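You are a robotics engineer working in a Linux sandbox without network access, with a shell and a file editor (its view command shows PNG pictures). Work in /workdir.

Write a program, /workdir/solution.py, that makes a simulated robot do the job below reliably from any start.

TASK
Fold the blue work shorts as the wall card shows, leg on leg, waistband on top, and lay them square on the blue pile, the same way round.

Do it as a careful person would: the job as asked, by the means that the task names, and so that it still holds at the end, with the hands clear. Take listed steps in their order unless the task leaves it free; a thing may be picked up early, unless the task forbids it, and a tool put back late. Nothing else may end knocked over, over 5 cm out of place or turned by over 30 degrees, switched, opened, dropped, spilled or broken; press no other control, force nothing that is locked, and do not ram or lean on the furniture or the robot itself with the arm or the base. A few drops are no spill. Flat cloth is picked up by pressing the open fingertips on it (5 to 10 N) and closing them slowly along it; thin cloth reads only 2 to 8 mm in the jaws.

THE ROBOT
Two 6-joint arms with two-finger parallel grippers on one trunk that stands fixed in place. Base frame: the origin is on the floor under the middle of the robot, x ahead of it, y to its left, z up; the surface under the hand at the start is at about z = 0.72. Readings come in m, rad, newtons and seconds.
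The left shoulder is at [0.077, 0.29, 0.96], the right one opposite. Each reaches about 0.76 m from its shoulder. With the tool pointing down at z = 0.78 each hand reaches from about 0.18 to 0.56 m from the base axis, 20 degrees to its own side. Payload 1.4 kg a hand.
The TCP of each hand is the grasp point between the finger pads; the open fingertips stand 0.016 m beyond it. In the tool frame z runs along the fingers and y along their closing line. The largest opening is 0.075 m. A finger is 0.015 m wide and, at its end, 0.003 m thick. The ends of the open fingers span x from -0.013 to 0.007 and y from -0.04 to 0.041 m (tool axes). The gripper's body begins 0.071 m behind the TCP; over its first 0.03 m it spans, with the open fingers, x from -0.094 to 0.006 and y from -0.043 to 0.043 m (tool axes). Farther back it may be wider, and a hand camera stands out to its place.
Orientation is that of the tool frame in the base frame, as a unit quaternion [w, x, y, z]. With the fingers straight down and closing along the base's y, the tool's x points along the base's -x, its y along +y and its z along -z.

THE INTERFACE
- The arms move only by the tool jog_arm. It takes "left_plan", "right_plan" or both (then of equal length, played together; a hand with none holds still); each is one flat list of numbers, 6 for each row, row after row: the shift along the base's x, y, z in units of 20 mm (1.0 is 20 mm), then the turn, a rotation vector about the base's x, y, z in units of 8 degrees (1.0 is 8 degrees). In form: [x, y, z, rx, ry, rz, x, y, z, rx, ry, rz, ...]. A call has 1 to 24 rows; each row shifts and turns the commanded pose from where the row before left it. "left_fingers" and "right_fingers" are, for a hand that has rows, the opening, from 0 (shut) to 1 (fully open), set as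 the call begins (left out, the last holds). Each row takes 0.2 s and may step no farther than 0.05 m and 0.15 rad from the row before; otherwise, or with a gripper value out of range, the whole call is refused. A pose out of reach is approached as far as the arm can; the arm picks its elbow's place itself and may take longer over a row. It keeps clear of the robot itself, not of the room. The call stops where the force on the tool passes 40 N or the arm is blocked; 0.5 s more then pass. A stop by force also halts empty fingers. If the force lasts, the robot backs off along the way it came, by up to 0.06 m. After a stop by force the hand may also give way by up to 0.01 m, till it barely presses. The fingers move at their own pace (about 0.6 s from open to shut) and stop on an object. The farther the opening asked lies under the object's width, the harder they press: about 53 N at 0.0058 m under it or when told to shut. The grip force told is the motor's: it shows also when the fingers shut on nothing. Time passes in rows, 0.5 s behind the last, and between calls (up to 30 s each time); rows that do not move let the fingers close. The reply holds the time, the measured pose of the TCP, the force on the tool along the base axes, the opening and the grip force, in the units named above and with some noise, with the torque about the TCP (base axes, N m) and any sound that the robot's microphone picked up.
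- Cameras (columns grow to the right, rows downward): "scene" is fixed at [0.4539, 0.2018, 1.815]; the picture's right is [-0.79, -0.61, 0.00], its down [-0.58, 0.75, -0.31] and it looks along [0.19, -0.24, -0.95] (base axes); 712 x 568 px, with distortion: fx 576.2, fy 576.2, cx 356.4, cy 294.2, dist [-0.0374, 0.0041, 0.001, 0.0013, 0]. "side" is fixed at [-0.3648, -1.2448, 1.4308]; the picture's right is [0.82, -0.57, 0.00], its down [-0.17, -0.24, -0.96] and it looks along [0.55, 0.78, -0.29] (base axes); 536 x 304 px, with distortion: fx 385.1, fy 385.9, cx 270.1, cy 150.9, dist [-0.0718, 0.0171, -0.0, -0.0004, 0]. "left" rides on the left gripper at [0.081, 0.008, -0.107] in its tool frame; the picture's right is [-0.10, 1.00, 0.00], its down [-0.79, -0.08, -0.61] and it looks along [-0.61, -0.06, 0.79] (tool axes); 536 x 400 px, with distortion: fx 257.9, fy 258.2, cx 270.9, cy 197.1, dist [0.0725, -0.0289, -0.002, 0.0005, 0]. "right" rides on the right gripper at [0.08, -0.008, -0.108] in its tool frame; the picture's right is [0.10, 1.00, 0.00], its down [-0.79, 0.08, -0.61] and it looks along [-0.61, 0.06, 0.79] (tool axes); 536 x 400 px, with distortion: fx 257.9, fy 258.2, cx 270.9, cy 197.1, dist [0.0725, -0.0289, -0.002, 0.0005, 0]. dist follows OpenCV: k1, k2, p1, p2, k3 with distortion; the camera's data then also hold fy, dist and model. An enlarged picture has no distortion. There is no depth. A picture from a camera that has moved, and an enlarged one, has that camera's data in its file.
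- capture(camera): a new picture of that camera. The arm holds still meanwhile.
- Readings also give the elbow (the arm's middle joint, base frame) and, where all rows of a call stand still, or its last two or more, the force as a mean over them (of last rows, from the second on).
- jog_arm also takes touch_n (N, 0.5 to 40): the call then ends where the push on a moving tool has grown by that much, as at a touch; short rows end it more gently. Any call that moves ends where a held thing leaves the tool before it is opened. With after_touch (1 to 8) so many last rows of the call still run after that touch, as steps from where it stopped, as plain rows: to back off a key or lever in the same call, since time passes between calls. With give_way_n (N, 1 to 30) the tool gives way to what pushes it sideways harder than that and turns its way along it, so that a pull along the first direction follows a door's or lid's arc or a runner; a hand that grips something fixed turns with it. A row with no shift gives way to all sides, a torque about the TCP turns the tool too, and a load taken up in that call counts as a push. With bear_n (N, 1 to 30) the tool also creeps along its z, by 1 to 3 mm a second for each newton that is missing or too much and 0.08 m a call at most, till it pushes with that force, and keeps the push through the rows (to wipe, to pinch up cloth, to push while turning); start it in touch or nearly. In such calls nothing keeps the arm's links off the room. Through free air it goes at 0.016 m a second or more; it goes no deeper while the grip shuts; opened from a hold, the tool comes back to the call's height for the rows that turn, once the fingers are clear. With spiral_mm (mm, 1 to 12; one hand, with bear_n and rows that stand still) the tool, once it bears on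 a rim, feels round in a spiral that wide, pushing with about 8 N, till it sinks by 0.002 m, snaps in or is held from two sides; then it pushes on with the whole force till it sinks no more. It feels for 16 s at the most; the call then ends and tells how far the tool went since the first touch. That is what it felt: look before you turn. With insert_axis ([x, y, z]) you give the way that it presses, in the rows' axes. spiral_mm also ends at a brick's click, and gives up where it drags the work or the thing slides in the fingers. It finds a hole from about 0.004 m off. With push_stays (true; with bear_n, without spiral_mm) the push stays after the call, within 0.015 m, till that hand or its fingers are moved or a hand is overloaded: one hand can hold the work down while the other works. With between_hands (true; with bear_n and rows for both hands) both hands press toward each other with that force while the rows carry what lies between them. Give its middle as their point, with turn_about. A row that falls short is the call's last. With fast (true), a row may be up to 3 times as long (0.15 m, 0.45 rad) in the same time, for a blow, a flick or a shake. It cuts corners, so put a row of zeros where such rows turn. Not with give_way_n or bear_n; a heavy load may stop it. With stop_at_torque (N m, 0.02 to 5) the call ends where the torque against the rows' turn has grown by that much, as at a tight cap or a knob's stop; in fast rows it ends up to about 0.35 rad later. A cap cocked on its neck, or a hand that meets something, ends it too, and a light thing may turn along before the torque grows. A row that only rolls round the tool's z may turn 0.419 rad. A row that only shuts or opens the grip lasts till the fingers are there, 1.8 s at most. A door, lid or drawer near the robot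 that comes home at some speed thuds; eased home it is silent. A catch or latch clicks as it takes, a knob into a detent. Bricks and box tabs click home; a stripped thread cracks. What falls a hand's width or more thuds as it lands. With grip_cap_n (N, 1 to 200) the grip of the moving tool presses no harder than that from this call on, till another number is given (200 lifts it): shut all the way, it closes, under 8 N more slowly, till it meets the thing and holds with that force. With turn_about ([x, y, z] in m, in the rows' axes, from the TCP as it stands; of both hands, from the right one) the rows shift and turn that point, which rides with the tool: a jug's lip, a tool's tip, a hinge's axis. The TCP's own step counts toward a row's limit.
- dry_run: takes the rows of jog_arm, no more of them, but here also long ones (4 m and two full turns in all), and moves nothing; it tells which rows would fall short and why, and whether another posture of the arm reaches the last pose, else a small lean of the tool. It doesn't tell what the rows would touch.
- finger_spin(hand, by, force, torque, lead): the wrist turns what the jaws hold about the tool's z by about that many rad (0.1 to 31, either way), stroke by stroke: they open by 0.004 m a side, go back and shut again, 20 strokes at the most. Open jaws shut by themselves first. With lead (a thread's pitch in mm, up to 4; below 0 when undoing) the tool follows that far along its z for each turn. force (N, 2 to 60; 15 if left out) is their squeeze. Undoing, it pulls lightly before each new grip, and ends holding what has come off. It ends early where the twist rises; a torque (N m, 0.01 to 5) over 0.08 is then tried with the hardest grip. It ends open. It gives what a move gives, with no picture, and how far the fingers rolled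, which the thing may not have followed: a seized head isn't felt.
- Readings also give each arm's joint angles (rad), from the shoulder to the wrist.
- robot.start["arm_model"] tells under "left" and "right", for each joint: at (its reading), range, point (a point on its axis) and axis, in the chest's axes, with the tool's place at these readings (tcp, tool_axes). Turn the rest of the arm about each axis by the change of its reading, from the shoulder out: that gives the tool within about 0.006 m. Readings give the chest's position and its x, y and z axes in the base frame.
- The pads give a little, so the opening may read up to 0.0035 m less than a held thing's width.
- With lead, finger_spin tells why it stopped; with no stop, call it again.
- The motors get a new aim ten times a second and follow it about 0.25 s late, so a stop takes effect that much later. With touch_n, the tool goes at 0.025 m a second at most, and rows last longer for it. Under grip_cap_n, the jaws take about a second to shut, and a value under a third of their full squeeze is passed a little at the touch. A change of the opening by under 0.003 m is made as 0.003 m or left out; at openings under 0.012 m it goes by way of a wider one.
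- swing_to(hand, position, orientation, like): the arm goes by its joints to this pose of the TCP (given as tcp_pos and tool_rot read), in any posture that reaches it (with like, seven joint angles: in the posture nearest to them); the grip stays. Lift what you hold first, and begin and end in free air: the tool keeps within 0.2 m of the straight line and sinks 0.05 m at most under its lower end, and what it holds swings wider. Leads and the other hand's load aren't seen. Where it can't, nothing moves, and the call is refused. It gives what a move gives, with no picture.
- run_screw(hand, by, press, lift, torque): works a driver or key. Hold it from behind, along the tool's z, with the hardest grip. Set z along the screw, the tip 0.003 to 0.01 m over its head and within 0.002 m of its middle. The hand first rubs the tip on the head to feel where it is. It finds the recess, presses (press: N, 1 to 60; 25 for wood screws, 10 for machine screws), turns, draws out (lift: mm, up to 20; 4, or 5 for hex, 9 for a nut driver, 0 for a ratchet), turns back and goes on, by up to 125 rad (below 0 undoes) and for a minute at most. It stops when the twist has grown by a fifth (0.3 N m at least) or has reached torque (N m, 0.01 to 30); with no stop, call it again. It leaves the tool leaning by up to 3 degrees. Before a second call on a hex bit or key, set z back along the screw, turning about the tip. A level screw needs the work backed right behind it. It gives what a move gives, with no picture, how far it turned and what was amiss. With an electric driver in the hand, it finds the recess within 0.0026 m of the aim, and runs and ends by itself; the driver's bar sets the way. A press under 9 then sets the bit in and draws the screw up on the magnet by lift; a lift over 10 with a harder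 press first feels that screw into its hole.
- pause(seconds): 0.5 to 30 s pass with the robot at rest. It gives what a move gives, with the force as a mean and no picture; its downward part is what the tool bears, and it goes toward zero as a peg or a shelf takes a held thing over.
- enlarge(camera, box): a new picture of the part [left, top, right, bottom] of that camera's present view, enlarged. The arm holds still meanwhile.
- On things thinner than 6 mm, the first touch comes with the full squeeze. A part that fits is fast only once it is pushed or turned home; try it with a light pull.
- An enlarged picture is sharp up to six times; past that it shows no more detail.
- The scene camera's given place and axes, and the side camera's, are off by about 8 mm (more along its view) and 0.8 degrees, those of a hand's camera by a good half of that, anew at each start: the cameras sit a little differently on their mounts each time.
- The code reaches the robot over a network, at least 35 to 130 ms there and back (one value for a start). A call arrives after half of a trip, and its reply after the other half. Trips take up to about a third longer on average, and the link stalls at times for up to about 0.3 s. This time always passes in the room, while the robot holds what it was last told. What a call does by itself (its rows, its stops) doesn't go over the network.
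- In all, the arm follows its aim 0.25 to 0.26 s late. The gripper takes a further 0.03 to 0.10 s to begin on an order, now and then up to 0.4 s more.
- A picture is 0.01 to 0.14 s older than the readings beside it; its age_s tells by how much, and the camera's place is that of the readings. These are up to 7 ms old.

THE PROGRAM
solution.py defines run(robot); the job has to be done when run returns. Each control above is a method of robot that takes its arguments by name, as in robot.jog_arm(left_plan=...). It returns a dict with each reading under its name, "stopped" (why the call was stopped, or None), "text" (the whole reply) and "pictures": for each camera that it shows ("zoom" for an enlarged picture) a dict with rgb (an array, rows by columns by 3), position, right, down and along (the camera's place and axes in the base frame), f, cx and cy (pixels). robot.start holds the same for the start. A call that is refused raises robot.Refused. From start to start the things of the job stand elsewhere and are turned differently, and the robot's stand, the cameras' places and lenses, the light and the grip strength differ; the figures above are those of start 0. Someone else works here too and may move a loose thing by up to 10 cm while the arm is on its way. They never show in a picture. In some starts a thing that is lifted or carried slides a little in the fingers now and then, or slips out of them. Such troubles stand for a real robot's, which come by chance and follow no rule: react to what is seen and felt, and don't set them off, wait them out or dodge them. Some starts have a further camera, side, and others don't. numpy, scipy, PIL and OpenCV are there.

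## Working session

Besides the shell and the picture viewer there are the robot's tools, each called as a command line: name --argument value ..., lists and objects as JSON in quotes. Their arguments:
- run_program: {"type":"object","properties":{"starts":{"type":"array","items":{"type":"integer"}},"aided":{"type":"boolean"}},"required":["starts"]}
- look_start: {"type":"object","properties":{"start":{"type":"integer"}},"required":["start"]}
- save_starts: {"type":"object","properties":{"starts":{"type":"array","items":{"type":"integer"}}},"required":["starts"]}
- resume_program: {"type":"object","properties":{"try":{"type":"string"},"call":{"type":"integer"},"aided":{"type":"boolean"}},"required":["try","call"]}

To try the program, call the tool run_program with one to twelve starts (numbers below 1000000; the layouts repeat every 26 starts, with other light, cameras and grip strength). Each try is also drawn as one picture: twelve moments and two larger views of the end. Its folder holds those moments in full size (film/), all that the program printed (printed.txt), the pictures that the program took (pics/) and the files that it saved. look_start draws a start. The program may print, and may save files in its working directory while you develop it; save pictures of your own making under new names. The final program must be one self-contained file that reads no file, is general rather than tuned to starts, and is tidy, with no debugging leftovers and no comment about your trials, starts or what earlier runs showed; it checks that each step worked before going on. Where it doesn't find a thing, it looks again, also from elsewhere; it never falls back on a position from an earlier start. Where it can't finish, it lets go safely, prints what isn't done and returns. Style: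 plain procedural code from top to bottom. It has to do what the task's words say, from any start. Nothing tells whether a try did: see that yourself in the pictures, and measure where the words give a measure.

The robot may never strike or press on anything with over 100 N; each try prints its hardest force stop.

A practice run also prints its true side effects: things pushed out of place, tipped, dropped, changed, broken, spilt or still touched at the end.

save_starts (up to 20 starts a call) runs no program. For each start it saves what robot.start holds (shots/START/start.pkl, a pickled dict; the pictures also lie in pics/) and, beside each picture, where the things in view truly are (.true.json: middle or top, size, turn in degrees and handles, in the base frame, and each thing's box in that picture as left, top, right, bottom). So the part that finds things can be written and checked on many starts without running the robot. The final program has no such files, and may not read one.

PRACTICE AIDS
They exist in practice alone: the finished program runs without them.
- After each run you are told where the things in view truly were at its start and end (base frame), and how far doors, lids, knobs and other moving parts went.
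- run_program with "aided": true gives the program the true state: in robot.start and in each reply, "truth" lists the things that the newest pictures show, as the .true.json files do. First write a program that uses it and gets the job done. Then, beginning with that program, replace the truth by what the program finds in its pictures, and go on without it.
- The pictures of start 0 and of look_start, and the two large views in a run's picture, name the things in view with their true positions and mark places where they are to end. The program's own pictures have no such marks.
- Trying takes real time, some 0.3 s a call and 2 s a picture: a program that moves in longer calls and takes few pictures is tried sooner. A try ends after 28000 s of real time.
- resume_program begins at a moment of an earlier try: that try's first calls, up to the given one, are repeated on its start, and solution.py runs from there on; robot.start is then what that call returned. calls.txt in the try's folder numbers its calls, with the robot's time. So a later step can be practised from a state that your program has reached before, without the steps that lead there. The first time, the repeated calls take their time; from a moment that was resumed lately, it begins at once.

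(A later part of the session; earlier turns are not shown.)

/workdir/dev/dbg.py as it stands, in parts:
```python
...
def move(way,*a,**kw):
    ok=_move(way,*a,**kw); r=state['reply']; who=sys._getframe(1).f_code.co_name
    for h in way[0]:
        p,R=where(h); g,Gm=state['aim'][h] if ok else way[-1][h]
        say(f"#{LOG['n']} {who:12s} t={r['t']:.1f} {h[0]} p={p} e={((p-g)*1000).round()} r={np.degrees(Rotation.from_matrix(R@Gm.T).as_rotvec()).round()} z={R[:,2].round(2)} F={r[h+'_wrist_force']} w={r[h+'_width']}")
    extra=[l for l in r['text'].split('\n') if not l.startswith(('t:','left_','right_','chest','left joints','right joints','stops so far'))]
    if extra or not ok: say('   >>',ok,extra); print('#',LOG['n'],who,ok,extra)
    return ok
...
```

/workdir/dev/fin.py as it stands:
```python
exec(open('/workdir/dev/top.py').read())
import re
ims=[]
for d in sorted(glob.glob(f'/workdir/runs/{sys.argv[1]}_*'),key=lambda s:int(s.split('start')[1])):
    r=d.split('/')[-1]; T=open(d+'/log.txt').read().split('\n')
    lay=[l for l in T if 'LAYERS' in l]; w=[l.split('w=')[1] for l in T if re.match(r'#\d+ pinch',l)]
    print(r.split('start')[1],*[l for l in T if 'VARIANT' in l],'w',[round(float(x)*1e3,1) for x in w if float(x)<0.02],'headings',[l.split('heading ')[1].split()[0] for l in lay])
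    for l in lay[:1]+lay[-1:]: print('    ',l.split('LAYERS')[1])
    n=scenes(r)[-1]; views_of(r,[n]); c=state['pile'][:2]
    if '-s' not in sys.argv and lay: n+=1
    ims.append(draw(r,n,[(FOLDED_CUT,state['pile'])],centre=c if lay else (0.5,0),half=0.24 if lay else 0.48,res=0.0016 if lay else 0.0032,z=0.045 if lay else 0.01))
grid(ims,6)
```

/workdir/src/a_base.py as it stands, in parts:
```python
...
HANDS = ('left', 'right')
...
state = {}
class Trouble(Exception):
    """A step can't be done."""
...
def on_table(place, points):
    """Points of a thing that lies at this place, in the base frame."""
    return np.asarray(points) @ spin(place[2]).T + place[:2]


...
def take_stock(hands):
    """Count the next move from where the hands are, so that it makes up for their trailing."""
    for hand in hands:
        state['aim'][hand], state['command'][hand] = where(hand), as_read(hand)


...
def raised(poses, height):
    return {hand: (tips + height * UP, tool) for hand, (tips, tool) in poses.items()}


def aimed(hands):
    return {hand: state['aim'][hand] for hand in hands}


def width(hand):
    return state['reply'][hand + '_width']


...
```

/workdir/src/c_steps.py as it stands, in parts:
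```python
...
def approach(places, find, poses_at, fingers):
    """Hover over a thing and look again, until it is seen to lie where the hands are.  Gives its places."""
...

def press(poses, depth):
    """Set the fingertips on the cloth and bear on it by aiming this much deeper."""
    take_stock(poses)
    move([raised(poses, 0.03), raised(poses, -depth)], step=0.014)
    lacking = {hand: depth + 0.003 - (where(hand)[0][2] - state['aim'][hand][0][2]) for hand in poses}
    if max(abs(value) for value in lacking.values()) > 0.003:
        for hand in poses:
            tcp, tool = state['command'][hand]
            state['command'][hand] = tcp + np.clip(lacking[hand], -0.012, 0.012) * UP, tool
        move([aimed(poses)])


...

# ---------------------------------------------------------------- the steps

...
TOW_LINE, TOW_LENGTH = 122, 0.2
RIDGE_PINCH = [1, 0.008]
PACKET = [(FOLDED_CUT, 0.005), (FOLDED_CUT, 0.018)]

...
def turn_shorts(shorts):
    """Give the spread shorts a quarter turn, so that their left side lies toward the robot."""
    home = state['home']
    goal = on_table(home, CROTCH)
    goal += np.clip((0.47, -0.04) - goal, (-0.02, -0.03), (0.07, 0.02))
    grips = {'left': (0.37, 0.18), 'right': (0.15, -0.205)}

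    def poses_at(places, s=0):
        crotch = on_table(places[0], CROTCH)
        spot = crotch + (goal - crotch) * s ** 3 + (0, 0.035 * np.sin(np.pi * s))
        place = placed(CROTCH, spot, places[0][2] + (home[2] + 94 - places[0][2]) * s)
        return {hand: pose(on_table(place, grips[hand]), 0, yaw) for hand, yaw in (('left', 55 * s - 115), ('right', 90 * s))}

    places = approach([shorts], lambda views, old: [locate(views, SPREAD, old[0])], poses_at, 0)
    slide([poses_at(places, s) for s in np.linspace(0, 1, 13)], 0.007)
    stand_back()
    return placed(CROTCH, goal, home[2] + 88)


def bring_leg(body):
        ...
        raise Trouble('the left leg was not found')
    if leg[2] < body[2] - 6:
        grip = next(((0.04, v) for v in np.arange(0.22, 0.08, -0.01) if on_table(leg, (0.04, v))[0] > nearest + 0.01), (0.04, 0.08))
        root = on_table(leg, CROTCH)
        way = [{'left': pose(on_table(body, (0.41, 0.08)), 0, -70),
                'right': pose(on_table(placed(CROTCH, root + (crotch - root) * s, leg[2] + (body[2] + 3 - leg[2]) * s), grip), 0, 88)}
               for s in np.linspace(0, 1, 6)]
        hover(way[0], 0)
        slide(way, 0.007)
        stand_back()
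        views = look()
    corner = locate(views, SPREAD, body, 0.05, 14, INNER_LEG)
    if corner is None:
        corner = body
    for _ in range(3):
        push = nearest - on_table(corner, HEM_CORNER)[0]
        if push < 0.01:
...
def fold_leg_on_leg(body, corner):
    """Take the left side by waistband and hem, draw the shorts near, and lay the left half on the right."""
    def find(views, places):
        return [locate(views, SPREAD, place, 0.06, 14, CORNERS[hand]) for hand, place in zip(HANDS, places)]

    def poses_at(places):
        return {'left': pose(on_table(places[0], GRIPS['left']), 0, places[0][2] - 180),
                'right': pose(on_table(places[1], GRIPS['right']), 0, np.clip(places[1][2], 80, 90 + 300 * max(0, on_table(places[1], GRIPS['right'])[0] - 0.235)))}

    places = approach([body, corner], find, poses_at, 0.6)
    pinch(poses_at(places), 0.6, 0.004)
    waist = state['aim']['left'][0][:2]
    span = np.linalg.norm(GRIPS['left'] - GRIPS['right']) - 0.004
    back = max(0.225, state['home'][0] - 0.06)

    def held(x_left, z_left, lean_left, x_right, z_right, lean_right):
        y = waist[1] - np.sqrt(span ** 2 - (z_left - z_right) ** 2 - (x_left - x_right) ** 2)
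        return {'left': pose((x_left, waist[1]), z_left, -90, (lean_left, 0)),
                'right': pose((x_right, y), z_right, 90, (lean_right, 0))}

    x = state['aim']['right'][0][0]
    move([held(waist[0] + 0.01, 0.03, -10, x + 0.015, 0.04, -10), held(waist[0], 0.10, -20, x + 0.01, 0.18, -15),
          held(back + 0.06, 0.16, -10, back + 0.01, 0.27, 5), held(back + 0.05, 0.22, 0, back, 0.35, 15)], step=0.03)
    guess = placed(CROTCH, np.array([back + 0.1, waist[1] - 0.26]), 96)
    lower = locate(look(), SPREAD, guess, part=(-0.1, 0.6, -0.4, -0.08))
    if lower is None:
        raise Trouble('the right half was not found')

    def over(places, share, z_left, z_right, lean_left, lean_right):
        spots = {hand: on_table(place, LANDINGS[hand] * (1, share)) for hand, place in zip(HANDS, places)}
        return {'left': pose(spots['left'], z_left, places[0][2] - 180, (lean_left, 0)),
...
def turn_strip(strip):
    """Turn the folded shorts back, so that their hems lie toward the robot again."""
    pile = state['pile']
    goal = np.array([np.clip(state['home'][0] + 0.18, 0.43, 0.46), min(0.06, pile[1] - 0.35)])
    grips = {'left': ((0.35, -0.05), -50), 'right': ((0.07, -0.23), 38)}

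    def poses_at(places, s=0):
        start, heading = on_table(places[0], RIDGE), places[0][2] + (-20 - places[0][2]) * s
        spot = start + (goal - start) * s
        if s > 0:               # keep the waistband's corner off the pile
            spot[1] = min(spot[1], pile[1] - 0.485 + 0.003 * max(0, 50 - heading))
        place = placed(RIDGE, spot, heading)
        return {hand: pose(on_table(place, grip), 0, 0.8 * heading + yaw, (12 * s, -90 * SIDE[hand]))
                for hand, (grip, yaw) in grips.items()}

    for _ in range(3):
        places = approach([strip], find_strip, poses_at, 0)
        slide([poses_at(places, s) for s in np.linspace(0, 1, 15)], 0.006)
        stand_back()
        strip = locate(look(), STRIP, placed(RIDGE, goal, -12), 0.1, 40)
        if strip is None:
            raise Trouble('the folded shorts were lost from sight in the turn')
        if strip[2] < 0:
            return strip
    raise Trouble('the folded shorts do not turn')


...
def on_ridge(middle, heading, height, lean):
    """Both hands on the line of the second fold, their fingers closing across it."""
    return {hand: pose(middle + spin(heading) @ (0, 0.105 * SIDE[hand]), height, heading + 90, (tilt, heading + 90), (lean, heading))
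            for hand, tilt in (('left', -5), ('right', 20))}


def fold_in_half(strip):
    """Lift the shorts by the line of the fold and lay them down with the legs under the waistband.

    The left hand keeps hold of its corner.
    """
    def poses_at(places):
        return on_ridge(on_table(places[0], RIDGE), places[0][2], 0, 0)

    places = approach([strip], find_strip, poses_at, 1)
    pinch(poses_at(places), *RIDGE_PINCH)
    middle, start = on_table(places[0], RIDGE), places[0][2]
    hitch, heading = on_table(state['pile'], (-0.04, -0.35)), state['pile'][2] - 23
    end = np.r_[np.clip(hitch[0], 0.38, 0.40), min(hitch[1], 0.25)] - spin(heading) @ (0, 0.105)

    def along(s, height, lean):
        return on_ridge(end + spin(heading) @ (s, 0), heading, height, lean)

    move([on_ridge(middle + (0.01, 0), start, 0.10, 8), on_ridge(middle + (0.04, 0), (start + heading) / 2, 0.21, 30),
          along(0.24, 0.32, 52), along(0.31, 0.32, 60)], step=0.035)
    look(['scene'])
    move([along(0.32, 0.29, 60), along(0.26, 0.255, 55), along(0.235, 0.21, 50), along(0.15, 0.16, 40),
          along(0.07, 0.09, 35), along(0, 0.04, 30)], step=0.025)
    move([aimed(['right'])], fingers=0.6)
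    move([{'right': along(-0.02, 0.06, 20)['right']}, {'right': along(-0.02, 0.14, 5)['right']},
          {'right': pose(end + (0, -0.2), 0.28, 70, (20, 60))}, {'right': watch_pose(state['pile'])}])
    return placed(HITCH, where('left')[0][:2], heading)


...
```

```bash
cd /workdir && python - <<'E'
s=open('src/c_steps.py').read()
a=s.index('def press(poses, depth):'); b=s.index('# ---------------------------------------------------------------- the steps')
s=s[:a]+'''def press(poses, force):
    """Set the fingertips on the cloth and bear on it."""
    take_stock(poses)
    move([raised(poses, 0.03), raised(poses, 0.003)], step=0.014)
    move([aimed(poses)] * 7, bear_n=force)


def lift(hands, height, fingers=None):
    """Go straight up from bearing on the cloth."""
    move([raised(aimed(hands), height)], step=0.025, fingers=fingers)
    take_stock(hands)


def pinch(poses, opening, force, thickness):
    """Press the open fingertips on the cloth and close them along it; tell whether each hand holds enough."""
    move([raised(poses, 0.05)], fingers=opening)
    press(poses, force)
    move([aimed(poses)] * 2, fingers=0, grip_cap_n=50, bear_n=force)
    if all(width(hand) > thickness for hand in poses):
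        return True
    move([aimed(poses)] * 2, fingers=opening)
    lift(poses, 0.085)
    return False


def slide(way, force):
    """Press shut fingers on the cloth at the first poses and take it along through the others."""
    press(way[0], force)
    move([raised(poses, 0.003) for poses in way[1:]], step=0.03, bear_n=force)
    lift(way[0], 0.085)


'''+s[b:]
s=s.replace("for s in np.linspace(0, 1, 13)], 0.007)","for s in np.linspace(0, 1, 13)], 6)").replace("slide(way, 0.007)","slide(way, 6)").replace("np.linspace(0, 1, 15)], 0.006)","np.linspace(0, 1, 15)], 6)")
s=s.replace('''    places = approach([body, corner], find, poses_at, 0.6)
    pinch(poses_at(places), 0.6, 0.004)
''','''    places = [body, corner]
    for _ in range(3):
        places = approach(places, find, poses_at, 0.6)
        if pinch(poses_at(places), 0.6, 7, 0.0013):
            break
    else:
        raise Trouble('the left side could not be pinched up')
''')
s=s.replace('''    move([held(waist[0] + 0.01, 0.03, -10, x + 0.015, 0.04, -10), held(waist[0], 0.10, -20, x + 0.01, 0.18, -15),
          held(back + 0.06''','''    move([held(waist[0] + 0.01, 0.04, -10, x + 0.015, 0.05, -10), held(waist[0], 0.10, -20, x + 0.01, 0.18, -15)], step=0.03)
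    take_stock(HANDS)
    move([held(back + 0.06''')
s=s.replace('''    places = approach([strip], find_strip, poses_at, 1)
    pinch(poses_at(places), *RIDGE_PINCH)
''','''    places = [strip]
    for _ in range(3):
        places = approach(places, find_strip, poses_at, 1)
        if pinch(poses_at(places), 1, 9, 0.005):
            break
    else:
        raise Trouble('both legs could not be pinched up together')
''')
s=s.replace('''    move([on_ridge(middle + (0.01, 0), start, 0.10, 8), on_ridge(''','''    move([on_ridge(middle + (0.01, 0), start, 0.10, 8)], step=0.035)
    take_stock(HANDS)
    move([on_ridge(''')
s=s.replace("RIDGE_PINCH = [1, 0.008]\n","")
s=s.replace("hitch, heading = on_table(state['pile'], (-0.04, -0.35)), state['pile'][2] - 23","hitch, heading = on_table(state['pile'], (-0.04, -0.35)), max(state['pile'][2], -4) - 23")
open('src/c_steps.py','w').write(s)
E
python dev/mk.py dev
```

```text
(no output)
```

run_program --starts '[1,3,4,5,7,11,19,6,8,9,10,13]' --aided true

```text
start 1: the program ran to its end; ended at 198 s after 148 calls; force stops 0; side effects: none; picture: runs/030_start1/film.png
truly, at the start (base frame, m): blue work shorts middle [0.457, -0.032, 0.723], its own corners (two of the hem, then the upper outer ends) [[0.203, 0.272, 0.727], [0.236, -0.361, 0.726], [0.708, -0.218, 0.727], [0.688, 0.174, 0.731]], the middle of its top edge [0.699, -0.02, 0.722], 100% lying open
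truly, at the end (base frame, m): blue work shorts middle [0.463, 0.532, 0.761], its own corners (two of the hem, then the upper outer ends) [[0.503, 0.345, 0.758], [0.539, 0.358, 0.759], [0.632, 0.493, 0.756], [0.617, 0.488, 0.767]], the middle of its top edge [0.607, 0.678, 0.767], 32% lying open; folded blue work shorts middle [0.486, 0.506, 0.744], turned -86.0 degrees; folded blue work shorts middle [0.467, 0.505, 0.728], turned -89.0 degrees; door lever middle [-0.011, 0.766, 1.021], turned to -0.0 degrees (shut 0.0, open 40.0)
truly, parts that move: door lever turns from 0 (shut) to 40 (open) degrees: -0 at the start, -0 to -0 on the way, -0 at the end
shorts err [-2.776 -1.544  0.252] pile err in frame [-1.397  2.063 -0.309]
# 32 slide False []
# 33 lift False []
# 74 hover True ["right hand out of reach, approached as far as the arm can: row 11 (row 11: the arm would meet the robot's body; short by 0.021 m and 0.0 rad)"]

start 3: the program ran to its end; ended at 198 s after 148 calls; force stops 0; side effects: none; picture: runs/030_start3/film.png
truly, at the start (base frame, m): blue work shorts middle [0.477, 0.014, 0.723], its own corners (two of the hem, then the upper outer ends) [[0.225, 0.32, 0.726], [0.254, -0.314, 0.726], [0.727, -0.173, 0.727], [0.709, 0.219, 0.731]], the middle of its top edge [0.719, 0.025, 0.722], 100% lying open; folded blue work shorts middle [0.489, 0.534, 0.744], turned -99.0 degrees; 22 mm equal elbow middle [0.554, -0.496, 1.048], turned -106.0 degrees
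truly, at the end (base frame, m): blue work shorts middle [0.487, 0.57, 0.761], its own corners (two of the hem, then the upper outer ends) [[0.508, 0.385, 0.755], [0.549, 0.393, 0.751], [0.628, 0.485, 0.754], [0.636, 0.521, 0.771]], the middle of its top edge [0.64, 0.683, 0.746], 31% lying open; folded blue work shorts middle [0.489, 0.534, 0.744], turned -99.0 degrees; folded blue work shorts middle [0.473, 0.544, 0.728], turned -102.0 degrees; door lever middle [-0.011, 0.816, 1.021], turned to -0.0 degrees (shut 0.0, open 40.0)
truly, parts that move: door lever turns from 0 (shut) to 40 (open) degrees: -0 at the start, -0 to -0 on the way, -0 at the end
shorts err [ 0.955 -1.225 -0.002] pile err in frame [-1.561  2.4   -0.557]
# 32 slide False []
# 33 lift False []

start 4: the program ran to its end; ended at 175 s after 130 calls; force stops 0; side effects: none; picture: runs/030_start4/film.png
truly, at the start (base frame, m): blue work shorts middle [0.503, 0.071, 0.723], its own corners (two of the hem, then the upper outer ends) [[0.268, 0.39, 0.727], [0.262, -0.244, 0.726], [0.743, -0.13, 0.727], [0.746, 0.263, 0.731]], the middle of its top edge [0.745, 0.069, 0.722], 100% lying open; folded blue work shorts middle [0.471, 0.628, 0.744], turned -86.0 degrees; folded blue work shorts middle [0.452, 0.627, 0.728], turned -89.0 degrees
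truly, at the end (base frame, m): blue work shorts middle [0.449, 0.632, 0.761], its own corners (two of the hem, then the upper outer ends) [[0.506, 0.47, 0.748], [0.532, 0.468, 0.752], [0.596, 0.557, 0.756], [0.591, 0.574, 0.771]], the middle of its top edge [0.603, 0.753, 0.759], 31% lying open; folded blue work shorts middle [0.471, 0.628, 0.744], turned -86.0 degrees; folded blue work shorts middle [0.452, 0.627, 0.728], turned -89.0 degrees; door lever middle [-0.011, 0.866, 1.021], turned to -0.0 degrees (shut 0.0, open 40.0)
truly, parts that move: door lever turns from 0 (shut) to 40 (open) degrees: -0 at the start, -0 to -0 on the way, -0 at the end
shorts err [0.861 2.312 0.327] pile err in frame [-3.18   1.185 -0.348]
# 32 slide False []
# 33 lift False []

start 5: the program ran to its end; ended at 59 s after 37 calls; force stops 0; side effects: none; picture: runs/030_start5/film.png
truly, at the start (base frame, m): blue work shorts middle [0.548, 0.026, 0.723], its own corners (two of the hem, then the upper outer ends) [[0.315, 0.346, 0.727], [0.306, -0.288, 0.727], [0.787, -0.176, 0.727], [0.792, 0.217, 0.731]], the middle of its top edge [0.79, 0.022, 0.722], 100% lying open
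truly, at the end (base frame, m): blue work shorts middle [0.495, 0.083, 0.725], its own corners (two of the hem, then the upper outer ends) [[0.227, 0.062, 0.612], [0.756, -0.208, 0.724], [0.715, 0.268, 0.726], [0.322, 0.276, 0.73]], the middle of its top edge [0.517, 0.273, 0.722], 81% lying open
truly, parts that move: door lever turns from 0 (shut) to 40 (open) degrees: -0 at the start, -0 to -0 on the way, -0 at the end
shorts err [-3.575 -2.638  0.271] pile err in frame [-1.425  2.898 -0.181]
# 32 slide False []
# 33 lift False []
Traceback (most recent call last):
  File "solution.py", line 855, in run
    else: _run(robot)
          ~~~~^^^^^^^
  File "solution.py", line 763, in run
    body, corner = bring_leg(body)
                   ~~~~~~~~~^^^^^^
  File "solution.py", line 562, in bring_leg
    raise Trouble('the left leg was not found')
<run_path>.Trouble: the left leg was not found

start 7: the program ran to its end; ended at 168 s after 130 calls; force stops 0; side effects: none; picture: runs/030_start7/film.png
truly, at the start (base frame, m): blue work shorts middle [0.461, 0.01, 0.723], its own corners (two of the hem, then the upper outer ends) [[0.231, 0.332, 0.726], [0.216, -0.302, 0.726], [0.698, -0.194, 0.727], [0.706, 0.199, 0.731]], the middle of its top edge [0.703, 0.004, 0.722], 100% lying open
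truly, at the end (base frame, m): blue work shorts middle [0.413, 0.591, 0.761], its own corners (two of the hem, then the upper outer ends) [[0.436, 0.413, 0.758], [0.471, 0.424, 0.758], [0.567, 0.504, 0.756], [0.562, 0.53, 0.774]], the middle of its top edge [0.582, 0.702, 0.757], 32% lying open; folded blue work shorts middle [0.422, 0.562, 0.744], turned -96.0 degrees; folded blue work shorts middle [0.403, 0.57, 0.728], turned -99.0 degrees; door lever middle [-0.011, 0.816, 1.021], turned to -0.0 degrees (shut 0.0, open 40.0)
truly, parts that move: door lever turns from 0 (shut) to 40 (open) degrees: -0 at the start, -0 to -0 on the way, -0 at the end
shorts err [-2.833  1.681 -0.364] pile err in frame [-0.806  1.987 -0.082]
# 32 slide False []
# 33 lift False []

start 11: the program ran to its end; ended at 129 s after 91 calls; force stops 0; side effects: none; picture: runs/030_start11/film.png
truly, at the start (base frame, m): blue work shorts middle [0.421, 0.045, 0.723], its own corners (two of the hem, then the upper outer ends) [[0.183, 0.362, 0.726], [0.183, -0.272, 0.726], [0.662, -0.154, 0.727], [0.662, 0.239, 0.731]], the middle of its top edge [0.663, 0.045, 0.722], 100% lying open; folded blue work shorts middle [0.394, 0.563, 0.744], turned -82.0 degrees; folded blue work shorts middle [0.376, 0.564, 0.728], turned -84.0 degrees
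truly, at the end (base frame, m): blue work shorts middle [0.5, 0.068, 0.728], its own corners (two of the hem, then the upper outer ends) [[0.255, -0.037, 0.733], [0.245, -0.042, 0.722], [0.735, -0.006, 0.725], [0.741, 0.017, 0.738]], the middle of its top edge [0.698, 0.187, 0.723], 44% lying open; 22 mm equal elbow middle [0.574, -0.492, 1.048], turned -161.0 degrees; 22 mm equal elbow middle [0.525, -0.555, 1.048], turned -12.0 degrees; parts bin middle [0.57, -0.52, 1.093], turned -90.0 degrees
truly, parts that move: door lever turns from 0 (shut) to 40 (open) degrees: -0 at the start, -0 to -0 on the way, -0 at the end
shorts err [-0.417  3.745 -0.175] pile err in frame [-0.638 -7.086  0.682]
# 32 slide False []
# 33 lift False []
# 86 slide False []
# 87 lift False []
Traceback (most recent call last):
  File "solution.py", line 855, in run
    else: _run(robot)
          ~~~~^^^^^^^
  File "solution.py", line 765, in run
    strip = turn_strip(strip)
  File "solution.py", line 673, in turn_strip
    raise Trouble('the folded shorts were lost from sight in the turn')
<run_path>.Trouble: the folded shorts were lost from sight in the turn

start 19: the program ran to its end; ended at 169 s after 130 calls; force stops 0; side effects: none; picture: runs/030_start19/film.png
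truly, at the start (base frame, m): blue work shorts middle [0.434, 0.077, 0.723], its own corners (two of the hem, then the upper outer ends) [[0.202, 0.398, 0.726], [0.191, -0.236, 0.726], [0.672, -0.126, 0.727], [0.679, 0.267, 0.731]], the middle of its top edge [0.676, 0.073, 0.722], 100% lying open; folded blue work shorts middle [0.406, 0.598, 0.744], turned -85.0 degrees; folded blue work shorts middle [0.387, 0.597, 0.728], turned -87.0 degrees
truly, at the end (base frame, m): blue work shorts middle [0.389, 0.627, 0.761], its own corners (two of the hem, then the upper outer ends) [[0.46, 0.47, 0.753], [0.47, 0.454, 0.76], [0.557, 0.582, 0.757], [0.537, 0.587, 0.772]], the middle of its top edge [0.53, 0.773, 0.761], 31% lying open; folded blue work shorts middle [0.406, 0.598, 0.744], turned -85.0 degrees; folded blue work shorts middle [0.387, 0.597, 0.728], turned -87.0 degrees
truly, parts that move: door lever turns from 0 (shut) to 40 (open) degrees: -0 at the start, -0 to -0 on the way, -0 at the end
shorts err [ 2.619 -0.605  0.063] pile err in frame [ 0.545 -0.266  0.173]
# 32 slide False []
# 33 lift False []

start 6: the program ran to its end; ended at 198 s after 148 calls; force stops 0; side effects: none; picture: runs/030_start6/film.png
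truly, at the start (base frame, m): blue work shorts middle [0.464, -0.032, 0.723], its own corners (two of the hem, then the upper outer ends) [[0.233, 0.29, 0.726], [0.22, -0.344, 0.726], [0.701, -0.235, 0.727], [0.709, 0.157, 0.731]], the middle of its top edge [0.706, -0.037, 0.722], 100% lying open; 22 mm equal elbow middle [0.554, -0.546, 1.048], turned -106.0 degrees
truly, at the end (base frame, m): blue work shorts middle [0.392, 0.513, 0.76], its own corners (two of the hem, then the upper outer ends) [[0.455, 0.347, 0.721], [0.462, 0.343, 0.742], [0.561, 0.492, 0.759], [0.549, 0.485, 0.77]], the middle of its top edge [0.525, 0.673, 0.768], 31% lying open; folded blue work shorts middle [0.418, 0.518, 0.744], turned -80.0 degrees; folded blue work shorts middle [0.401, 0.52, 0.728], turned -83.0 degrees; door lever middle [-0.011, 0.766, 1.021], turned to -0.0 degrees (shut 0.0, open 40.0)
truly, parts that move: door lever turns from 0 (shut) to 40 (open) degrees: -0 at the start, -0 to -0 on the way, -0 at the end
shorts err [-2.656 -1.835  0.396] pile err in frame [-2.264  4.99  -0.279]
# 32 slide False []
# 33 lift False []
# 47 hover True ["right hand out of reach, approached as far as the arm can: row 11 (row 11: the arm would meet the robot's body; short by 0.004 m and 0.0 rad)"]

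start 8: the program ran to its end; ended at 170 s after 130 calls; force stops 0; side effects: none; picture: runs/030_start8/film.png
truly, at the start (base frame, m): blue work shorts middle [0.447, -0.024, 0.723], its own corners (two of the hem, then the upper outer ends) [[0.211, 0.294, 0.726], [0.208, -0.34, 0.726], [0.688, -0.223, 0.727], [0.689, 0.169, 0.731]], the middle of its top edge [0.689, -0.025, 0.722], 100% lying open
truly, at the end (base frame, m): blue work shorts middle [0.399, 0.509, 0.761], its own corners (two of the hem, then the upper outer ends) [[0.439, 0.336, 0.738], [0.478, 0.333, 0.754], [0.557, 0.449, 0.757], [0.55, 0.487, 0.775]], the middle of its top edge [0.538, 0.646, 0.756], 32% lying open; folded blue work shorts middle [0.419, 0.497, 0.744], turned -86.0 degrees; folded blue work shorts middle [0.4, 0.496, 0.728], turned -89.0 degrees
truly, parts that move: door lever turns from 0 (shut) to 40 (open) degrees: -0 at the start, -0 to -0 on the way, -0 at the end
shorts err [ 0.836 -0.654  0.005] pile err in frame [-0.049  0.095  0.014]

start 9: the program ran to its end; ended at 172 s after 130 calls; force stops 0; side effects: none; picture: runs/030_start9/film.png
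truly, at the start (base frame, m): blue work shorts middle [0.496, 0.024, 0.723], its own corners (two of the hem, then the upper outer ends) [[0.252, 0.336, 0.726], [0.264, -0.298, 0.726], [0.741, -0.17, 0.727], [0.733, 0.223, 0.731]], the middle of its top edge [0.738, 0.028, 0.722], 100% lying open
truly, at the end (base frame, m): blue work shorts middle [0.381, 0.613, 0.761], its own corners (two of the hem, then the upper outer ends) [[0.426, 0.438, 0.754], [0.457, 0.437, 0.754], [0.543, 0.557, 0.754], [0.539, 0.578, 0.769]], the middle of its top edge [0.527, 0.753, 0.756], 32% lying open; folded blue work shorts middle [0.388, 0.592, 0.744], turned -88.0 degrees; folded blue work shorts middle [0.369, 0.589, 0.728], turned -91.0 degrees; door lever middle [-0.011, 0.816, 1.021], turned to -0.0 degrees (shut 0.0, open 40.0)
truly, parts that move: door lever turns from 0 (shut) to 40 (open) degrees: -0 at the start, -0 to -0 on the way, -0 at the end
shorts err [-5.931 -1.383  0.463] pile err in frame [ 0.351 16.895  0.148]
# 32 slide False []
# 33 lift False []

start 10: the program ran to its end; ended at 166 s after 130 calls; force stops 0; side effects: none; picture: runs/030_start10/film.png
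truly, at the start (base frame, m): blue work shorts middle [0.441, -0.037, 0.723], its own corners (two of the hem, then the upper outer ends) [[0.216, 0.289, 0.726], [0.191, -0.345, 0.726], [0.675, -0.245, 0.727], [0.689, 0.148, 0.731]], the middle of its top edge [0.683, -0.046, 0.722], 100% lying open
truly, at the end (base frame, m): blue work shorts middle [0.336, 0.576, 0.76], its own corners (two of the hem, then the upper outer ends) [[0.413, 0.406, 0.755], [0.452, 0.424, 0.753], [0.49, 0.526, 0.756], [0.494, 0.567, 0.769]], the middle of its top edge [0.459, 0.715, 0.734], 32% lying open; folded blue work shorts middle [0.345, 0.532, 0.744], turned -87.0 degrees; folded blue work shorts middle [0.325, 0.53, 0.728], turned -90.0 degrees; door lever middle [-0.061, 0.766, 1.021], turned to -0.0 degrees (shut 0.0, open 40.0)
truly, parts that move: door lever turns from 0 (shut) to 40 (open) degrees: -0 at the start, -0 to -0 on the way, -0 at the end
shorts err [ 3.475  1.446 -0.301] pile err in frame [-2.054 -2.905  0.006]
# 32 slide False []
# 33 lift False []

start 13: the program ran to its end; ended at 178 s after 130 calls; force stops 0; side effects: none; picture: runs/030_start13/film.png
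truly, at the start (base frame, m): blue work shorts middle [0.462, -0.086, 0.723], its own corners (two of the hem, then the upper outer ends) [[0.215, 0.224, 0.726], [0.234, -0.41, 0.726], [0.709, -0.277, 0.727], [0.697, 0.115, 0.731]], the middle of its top edge [0.704, -0.079, 0.722], 100% lying open
truly, at the end (base frame, m): blue work shorts middle [0.319, 0.517, 0.761], its own corners (two of the hem, then the upper outer ends) [[0.388, 0.344, 0.762], [0.434, 0.363, 0.754], [0.475, 0.465, 0.756], [0.477, 0.506, 0.769]], the middle of its top edge [0.447, 0.659, 0.745], 32% lying open; folded blue work shorts middle [0.33, 0.48, 0.744], turned -86.0 degrees; folded blue work shorts middle [0.311, 0.478, 0.728], turned -89.0 degrees; door lever middle [-0.061, 0.716, 1.021], turned to -0.0 degrees (shut 0.0, open 40.0)
truly, parts that move: door lever turns from 0 (shut) to 40 (open) degrees: -0 at the start, -0 to -0 on the way, -0 at the end
shorts err [ 3.09   0.713 -0.108] pile err in frame [ 1.257 -0.31  -0.364]
# 32 slide False []
# 33 lift False []
```

```bash
cd /workdir && python dev/fin.py 030; for s in 1 5 11 8; do echo == $s; grep -E "^#(2[89]|3[0-4]) (press|slide|lift)" runs/030_start$s/log.txt | cut -c1-200; done; grep -E "^#(8[3-8]) (press|slide|lift)" runs/030_start11/log.txt
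```

```text
1 w [2.9, 2.2, 7.7, 8.8] headings ['-22.7', '-59.5', '-38.0', '-18.4', '0.4', '0.1']
      hitch [ -99. -349.] B-B' [-76.  42.] A-A' [-14.  -6.] B' [  42. -159.] edges [ -98. -504.   -7. -479.] heading -22.7 top 0.796
      hitch [-242.  -68.] B-B' [-37. -11.] A-A' [-15.  -4.] B' [  46. -156.] edges [-7. -5.  7.  3.] heading 0.1 top 0.783
3 w [3.0, 2.9, 7.7, 6.7] headings ['-14.4', '-42.1', '-26.8', '-10.0', '6.8', '6.5']
      hitch [ -38. -350.] B-B' [-38.  15.] A-A' [ 8. 34.] B' [  59. -140.] edges [  -3. -503.   54. -487.] heading -14.4 top 0.789
      hitch [-225. -121.] B-B' [-41. -10.] A-A' [ 6. 36.] B' [  59. -138.] edges [14. 13. 10. 21.] heading 6.5 top 0.782
4 w [2.9, 2.0, 6.6, 11.9] headings ['-18.5', '-58.7', '-41.6', '-21.8', '-3.6', '-3.6']
      hitch [ -92. -377.] B-B' [-27.  12.] A-A' [-1. 17.] B' [  63. -132.] edges [ -64. -534.   -1. -522.] heading -18.5 top 0.79
      hitch [-226.  -71.] B-B' [-26.   2.] A-A' [-5. 17.] B' [  64. -133.] edges [-10.  -6.   6. -15.] heading -3.6 top 0.786
5 w [] headings []
6 w [2.9, 2.1, 7.6, 8.6] headings ['-22.7', '-55.4', '-38.8', '-21.0', '-4.2', '-4.3']
      hitch [ -67. -344.] B-B' [-20.  23.] A-A' [-10.  -9.] B' [  37. -163.] edges [ -62. -501.   20. -487.] heading -22.7 top 0.789
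      hitch [-171.  -59.] B-B' [-7.  5.] A-A' [-13.  -6.] B' [  40. -162.] edges [-19. -27.  -1. -26.] heading -4.3 top 0.784
7 w [2.7, 2.3, 6.2, 7.0] headings ['-19.9', '-43.7', '-32.1', '-16.6', '-1.8', '-0.9']
      hitch [  -1. -346.] B-B' [-38.   8.] A-A' [-6. 23.] B' [  54. -136.] edges [  23. -487.  100. -481.] heading -19.9 top 0.79
      hitch [-168. -106.] B-B' [-33. -15.] A-A' [-8. 25.] B' [  55. -135.] edges [ 2. 10. 12. -0.] heading -0.9 top 0.786
8 w [2.9, 1.9, 6.1, 9.3] headings ['-20.5', '-49.2', '-33.6', '-15.3', '0.1', '0.1']
      hitch [ -40. -351.] B-B' [-35.  16.] A-A' [-5. 37.] B' [  53. -144.] edges [ -33. -510.   46. -489.] heading -20.5 top 0.79
      hitch [-183.  -76.] B-B' [-39.   6.] A-A' [-4. 38.] B' [  53. -148.] edges [-14.  -9.  -5.  -6.] heading 0.1 top 0.785
9 w [2.9, 2.2, 7.2, 7.9] headings ['-19.1', '-44.1', '-30.8', '-14.4', '0.7', '0.5']
      hitch [ -12. -357.] B-B' [-37.  18.] A-A' [-3. 20.] B' [  50. -150.] edges [   1. -516.   80. -496.] heading -19.1 top 0.791
      hitch [-138.  -80.] B-B' [-31.   2.] A-A' [-3. 21.] B' [  50. -151.] edges [  5. -16.  13. -16.] heading 0.5 top 0.783
10 w [3.0, 1.9, 7.2, 5.7] headings ['-19.1', '-35.3', '-24.0', '-7.5', '9.5', '9.5']
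      hitch [  14. -353.] B-B' [-47.   9.] A-A' [14. 36.] B' [  65. -134.] edges [  35. -514.  106. -492.] heading -19.1 top 0.793
      hitch [-107.  -83.] B-B' [-42.  -9.] A-A' [13. 39.] B' [  66. -133.] edges [10. 32. 14. 36.] heading 9.5 top 0.782
11 w [2.9, 2.1] headings []
13 w [3.1, 2.2, 7.8, 7.3] headings ['-21.2', '-33.4', '-22.5', '-7.3', '7.7', '7.7']
      hitch [  28. -355.] B-B' [-47.  35.] A-A' [ 9. 37.] B' [  66. -133.] edges [  47. -519.  120. -491.] heading -21.2 top 0.791
      hitch [-96. -84.] B-B' [-49. -10.] A-A' [10. 40.] B' [  65. -135.] edges [ 5. 20.  8. 28.] heading 7.7 top 0.784
19 w [3.1, 2.0, 8.2, 6.5] headings ['-21.0', '-52.5', '-36.8', '-17.6', '-0.8', '-0.4']
      hitch [ -40. -351.] B-B' [-50.  46.] A-A' [-18.   5.] B' [  43. -156.] edges [ -17. -509.   51. -484.] heading -21.0 top 0.791
      hitch [-180.  -74.] B-B' [-9. 17.] A-A' [-20.   7.] B' [  48. -153.] edges [11. 10.  9.  5.] heading -0.4 top 0.785
== 1
#30 press        t=40.3 l p=[0.577 0.154 0.724] e=[1. 0. 1.] r=[ 0. -0. -0.] z=[ 0.05 -0.01 -1.  ] F=[-1.0, -0.5, 1.5] w=0.0
#30 press        t=40.3 r p=[ 0.38  -0.243  0.723] e=[1. 0. 0.] r=[ 0. -0.  0.] z=[ 0.  0. -1.] F=[0.3, 0.6, 1.7] w=0.0
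#31 press        t=42.4 l p=[0.578 0.153 0.722] e=[ 2.  0. -1.] r=[ 0. -0. -0.] z=[ 0.05 -0.01 -1.  ] F=[-10.6, 2.9, 6.4] w=0.0
#31 press        t=42.4 r p=[ 0.38  -0.244  0.719] e=[ 1. -0. -4.] r=[ 0. -0. -0.] z=[ 0.  0. -1.] F=[-2.2, 0.3, 7.0] w=0.0
#32 slide        t=48.2 l p=[0.307 0.132 0.722] e=[38. 14. -1.] r=[ 4. -8. -1.] z=[ 0.14  0.08 -0.99] F=[2.6, 4.4, 13.4] w=0.0
#32 slide        t=48.2 r p=[ 0.69  -0.058  0.721] e=[12. -5. -2.] r=[ 14. -39.  -1.] z=[ 0.62  0.22 -0.75] F=[-7.8, -5.0, 4.4] w=0.0
#33 lift         t=49.7 l p=[0.271 0.122 0.783] e=[-35.  -9. -23.] r=[-4.  8.  0.] z=[-0.    0.01 -1.  ] F=[0.9, -0.3, -2.4] w=0.0
#33 lift         t=49.7 r p=[ 0.68  -0.059  0.778] e=[-10.  -0. -28.] r=[-1.  2.  1.] z=[ 0.59  0.22 -0.78] F=[3.2, 0.3, -1.9] w=0.0
== 5
#30 press        t=44.2 l p=[0.68  0.201 0.726] e=[ 1. -2.  3.] r=[-0. -1. -0.] z=[ 0.36 -0.06 -0.93] F=[-9.6, 2.9, 1.2] w=0.0
#30 press        t=44.2 r p=[ 0.456 -0.18   0.728] e=[0. 1. 5.] r=[ 0. -0.  0.] z=[ 0.  0. -1.] F=[-0.7, -0.6, 4.3] w=0.0
#31 press        t=46.2 l p=[0.693 0.198 0.722] e=[15. -4. -1.] r=[-0. -2.  0.] z=[ 0.38 -0.06 -0.92] F=[-8.6, 0.9, 3.8] w=0.0
#31 press        t=46.2 r p=[ 0.456 -0.18   0.728] e=[1. 1. 5.] r=[ 0. -0.  0.] z=[ 0.  0. -1.] F=[-1.0, -0.5, 7.0] w=0.0
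#32 slide        t=52.9 l p=[0.376 0.164 0.716] e=[90.  0. -7.] r=[  3. -16.  -1.] z=[ 0.27  0.04 -0.96] F=[4.5, 3.3, 18.5] w=0.0
#32 slide        t=52.9 r p=[ 0.703 -0.035  0.732] e=[20. -2.  9.] r=[ 18. -45.  -1.] z=[ 0.7   0.26 -0.66] F=[4.0, 1.2, 1.1] w=0.0
#33 lift         t=54.3 l p=[0.298 0.166 0.764] e=[-78.   2. -37.] r=[-2. 16.  1.] z=[ 0.    0.02 -1.  ] F=[-0.3, 0.5, -2.0] w=0.0
#33 lift         t=54.3 r p=[ 0.689 -0.033  0.787] e=[-14.   2. -30.] r=[0. 1. 1.] z=[ 0.69  0.28 -0.66] F=[1.3, 0.2, -0.8] w=0.0
== 11
#30 press        t=41.8 l p=[0.554 0.228 0.73 ] e=[0. 1. 7.] r=[ 0. -0. -0.] z=[ 0.  0. -1.] F=[0.0, -1.1, 4.2] w=0.0
#30 press        t=41.8 r p=[ 0.332 -0.157  0.721] e=[ 0. -0. -2.] r=[ 0.  0. -0.] z=[-0.01  0.   -1.  ] F=[-0.3, 0.9, 2.3] w=0.0
#31 press        t=43.8 l p=[0.554 0.227 0.73 ] e=[0. 0. 7.] r=[ 0. -0. -0.] z=[ 0.  0. -1.] F=[-3.5, 0.2, 6.5] w=0.0
#31 press        t=43.8 r p=[ 0.331 -0.156  0.716] e=[-1.  1. -7.] r=[-0.  1. -0.] z=[-0.01 -0.   -1.  ] F=[-1.7, -1.3, 7.9] w=0.0
#32 slide        t=49.6 l p=[0.289 0.203 0.725] e=[39. 17.  2.] r=[ 6. -9. -1.] z=[ 0.15  0.1  -0.98] F=[3.6, 4.7, 14.0] w=0.0
#32 slide        t=49.6 r p=[ 0.661 -0.004  0.724] e=[12.  5.  1.] r=[ 16. -36.  -1.] z=[ 0.58  0.26 -0.77] F=[-6.8, -3.7, 4.1] w=0.0
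#33 lift         t=51.0 l p=[0.248 0.19  0.789] e=[-41. -13. -21.] r=[-5.  9.  1.] z=[-0.01  0.01 -1.  ] F=[0.8, 0.6, -2.8] w=0.0
#33 lift         t=51.0 r p=[ 0.652 -0.006  0.784] e=[ -9.  -3. -25.] r=[1. 0. 0.] z=[ 0.57  0.27 -0.77] F=[0.3, -0.2, 0.1] w=0.0
== 8
#30 press        t=40.5 l p=[0.583 0.153 0.725] e=[1. 0. 2.] r=[ 0.  0. -0.] z=[ 0.1  -0.02 -0.99] F=[1.1, -0.9, 3.3] w=0.0
#30 press        t=40.5 r p=[ 0.36  -0.229  0.723] e=[ 1.  1. -0.] r=[ 0.  0. -0.] z=[-0.  0. -1.] F=[0.1, 0.1, 0.9] w=0.0
#31 press        t=42.4 l p=[0.584 0.153 0.725] e=[2. 0. 2.] r=[1. 0. 0.] z=[ 0.1  -0.02 -1.  ] F=[-4.1, 0.1, 6.3] w=0.0
#31 press        t=42.4 r p=[ 0.36  -0.229  0.722] e=[ 1.  1. -1.] r=[ 0. -0. -0.] z=[ 0.  0. -1.] F=[-0.7, 0.2, 6.6] w=0.0
#32 slide        t=48.1 l p=[0.314 0.14  0.722] e=[36. 10. -1.] r=[ 4. -7. -1.] z=[ 0.13  0.06 -0.99] F=[2.2, 5.1, 12.4] w=0.0
#32 slide        t=48.1 r p=[ 0.688 -0.067  0.727] e=[11. -1.  4.] r=[ 0. -3. -1.] z=[ 0.6   0.2  -0.78] F=[5.3, 2.2, 1.5] w=0.0
#33 lift         t=49.5 l p=[0.278 0.132 0.784] e=[ -0.   3. -24.] r=[ 0.  1. -1.] z=[-0.01  0.01 -1.  ] F=[0.0, 0.5, -1.1] w=0.0
#33 lift         t=49.5 r p=[ 0.678 -0.069  0.787] e=[  2.  -3. -21.] r=[-0. -0. -0.] z=[ 0.59  0.22 -0.78] F=[8.9, 4.1, -2.2] w=0.0
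#84 press        t=115.9 l p=[0.362 0.19  0.728] e=[-0. -2.  5.] r=[-0.  0.  0.] z=[-0.   -0.01 -1.  ] F=[-1.0, 1.2, 6.9] w=0.0
#84 press        t=115.9 r p=[ 0.581 -0.06   0.724] e=[3. 1. 1.] r=[ 0. -0.  0.] z=[ 0.19  0.09 -0.98] F=[-8.4, -6.4, 1.5] w=0.0
#85 press        t=117.9 l p=[0.362 0.19  0.728] e=[-0. -1.  5.] r=[-0.  0.  0.] z=[-0.01 -0.   -1.  ] F=[-1.0, 0.2, 7.7] w=0.0
#85 press        t=117.9 r p=[ 0.589 -0.057  0.718] e=[11.  5. -5.] r=[ 0. -1.  0.] z=[ 0.21  0.1  -0.97] F=[-3.8, -2.4, 4.3] w=0.0
#86 slide        t=123.2 l p=[0.616 0.103 0.735] e=[17.  9. 12.] r=[ -5. -20.   1.] z=[ 0.34 -0.28 -0.9 ] F=[-4.0, 3.1, 5.6] w=0.0
#86 slide        t=123.2 r p=[0.319 0.045 0.721] e=[45. 24. -2.] r=[ 4. -6. -1.] z=[ 0.11  0.28 -0.95] F=[1.5, -2.8, 11.4] w=0.0
#87 lift         t=124.6 l p=[0.599 0.095 0.792] e=[-17.  -8. -28.] r=[-2.  0. -1.] z=[ 0.32 -0.32 -0.89] F=[-6.0, 2.9, -0.1] w=0.0
#87 lift         t=124.6 r p=[0.283 0.021 0.77 ] e=[-36. -24. -36.] r=[-5.  6.  1.] z=[-0.    0.19 -0.98] F=[-1.1, -0.3, -1.6] w=0.0
```

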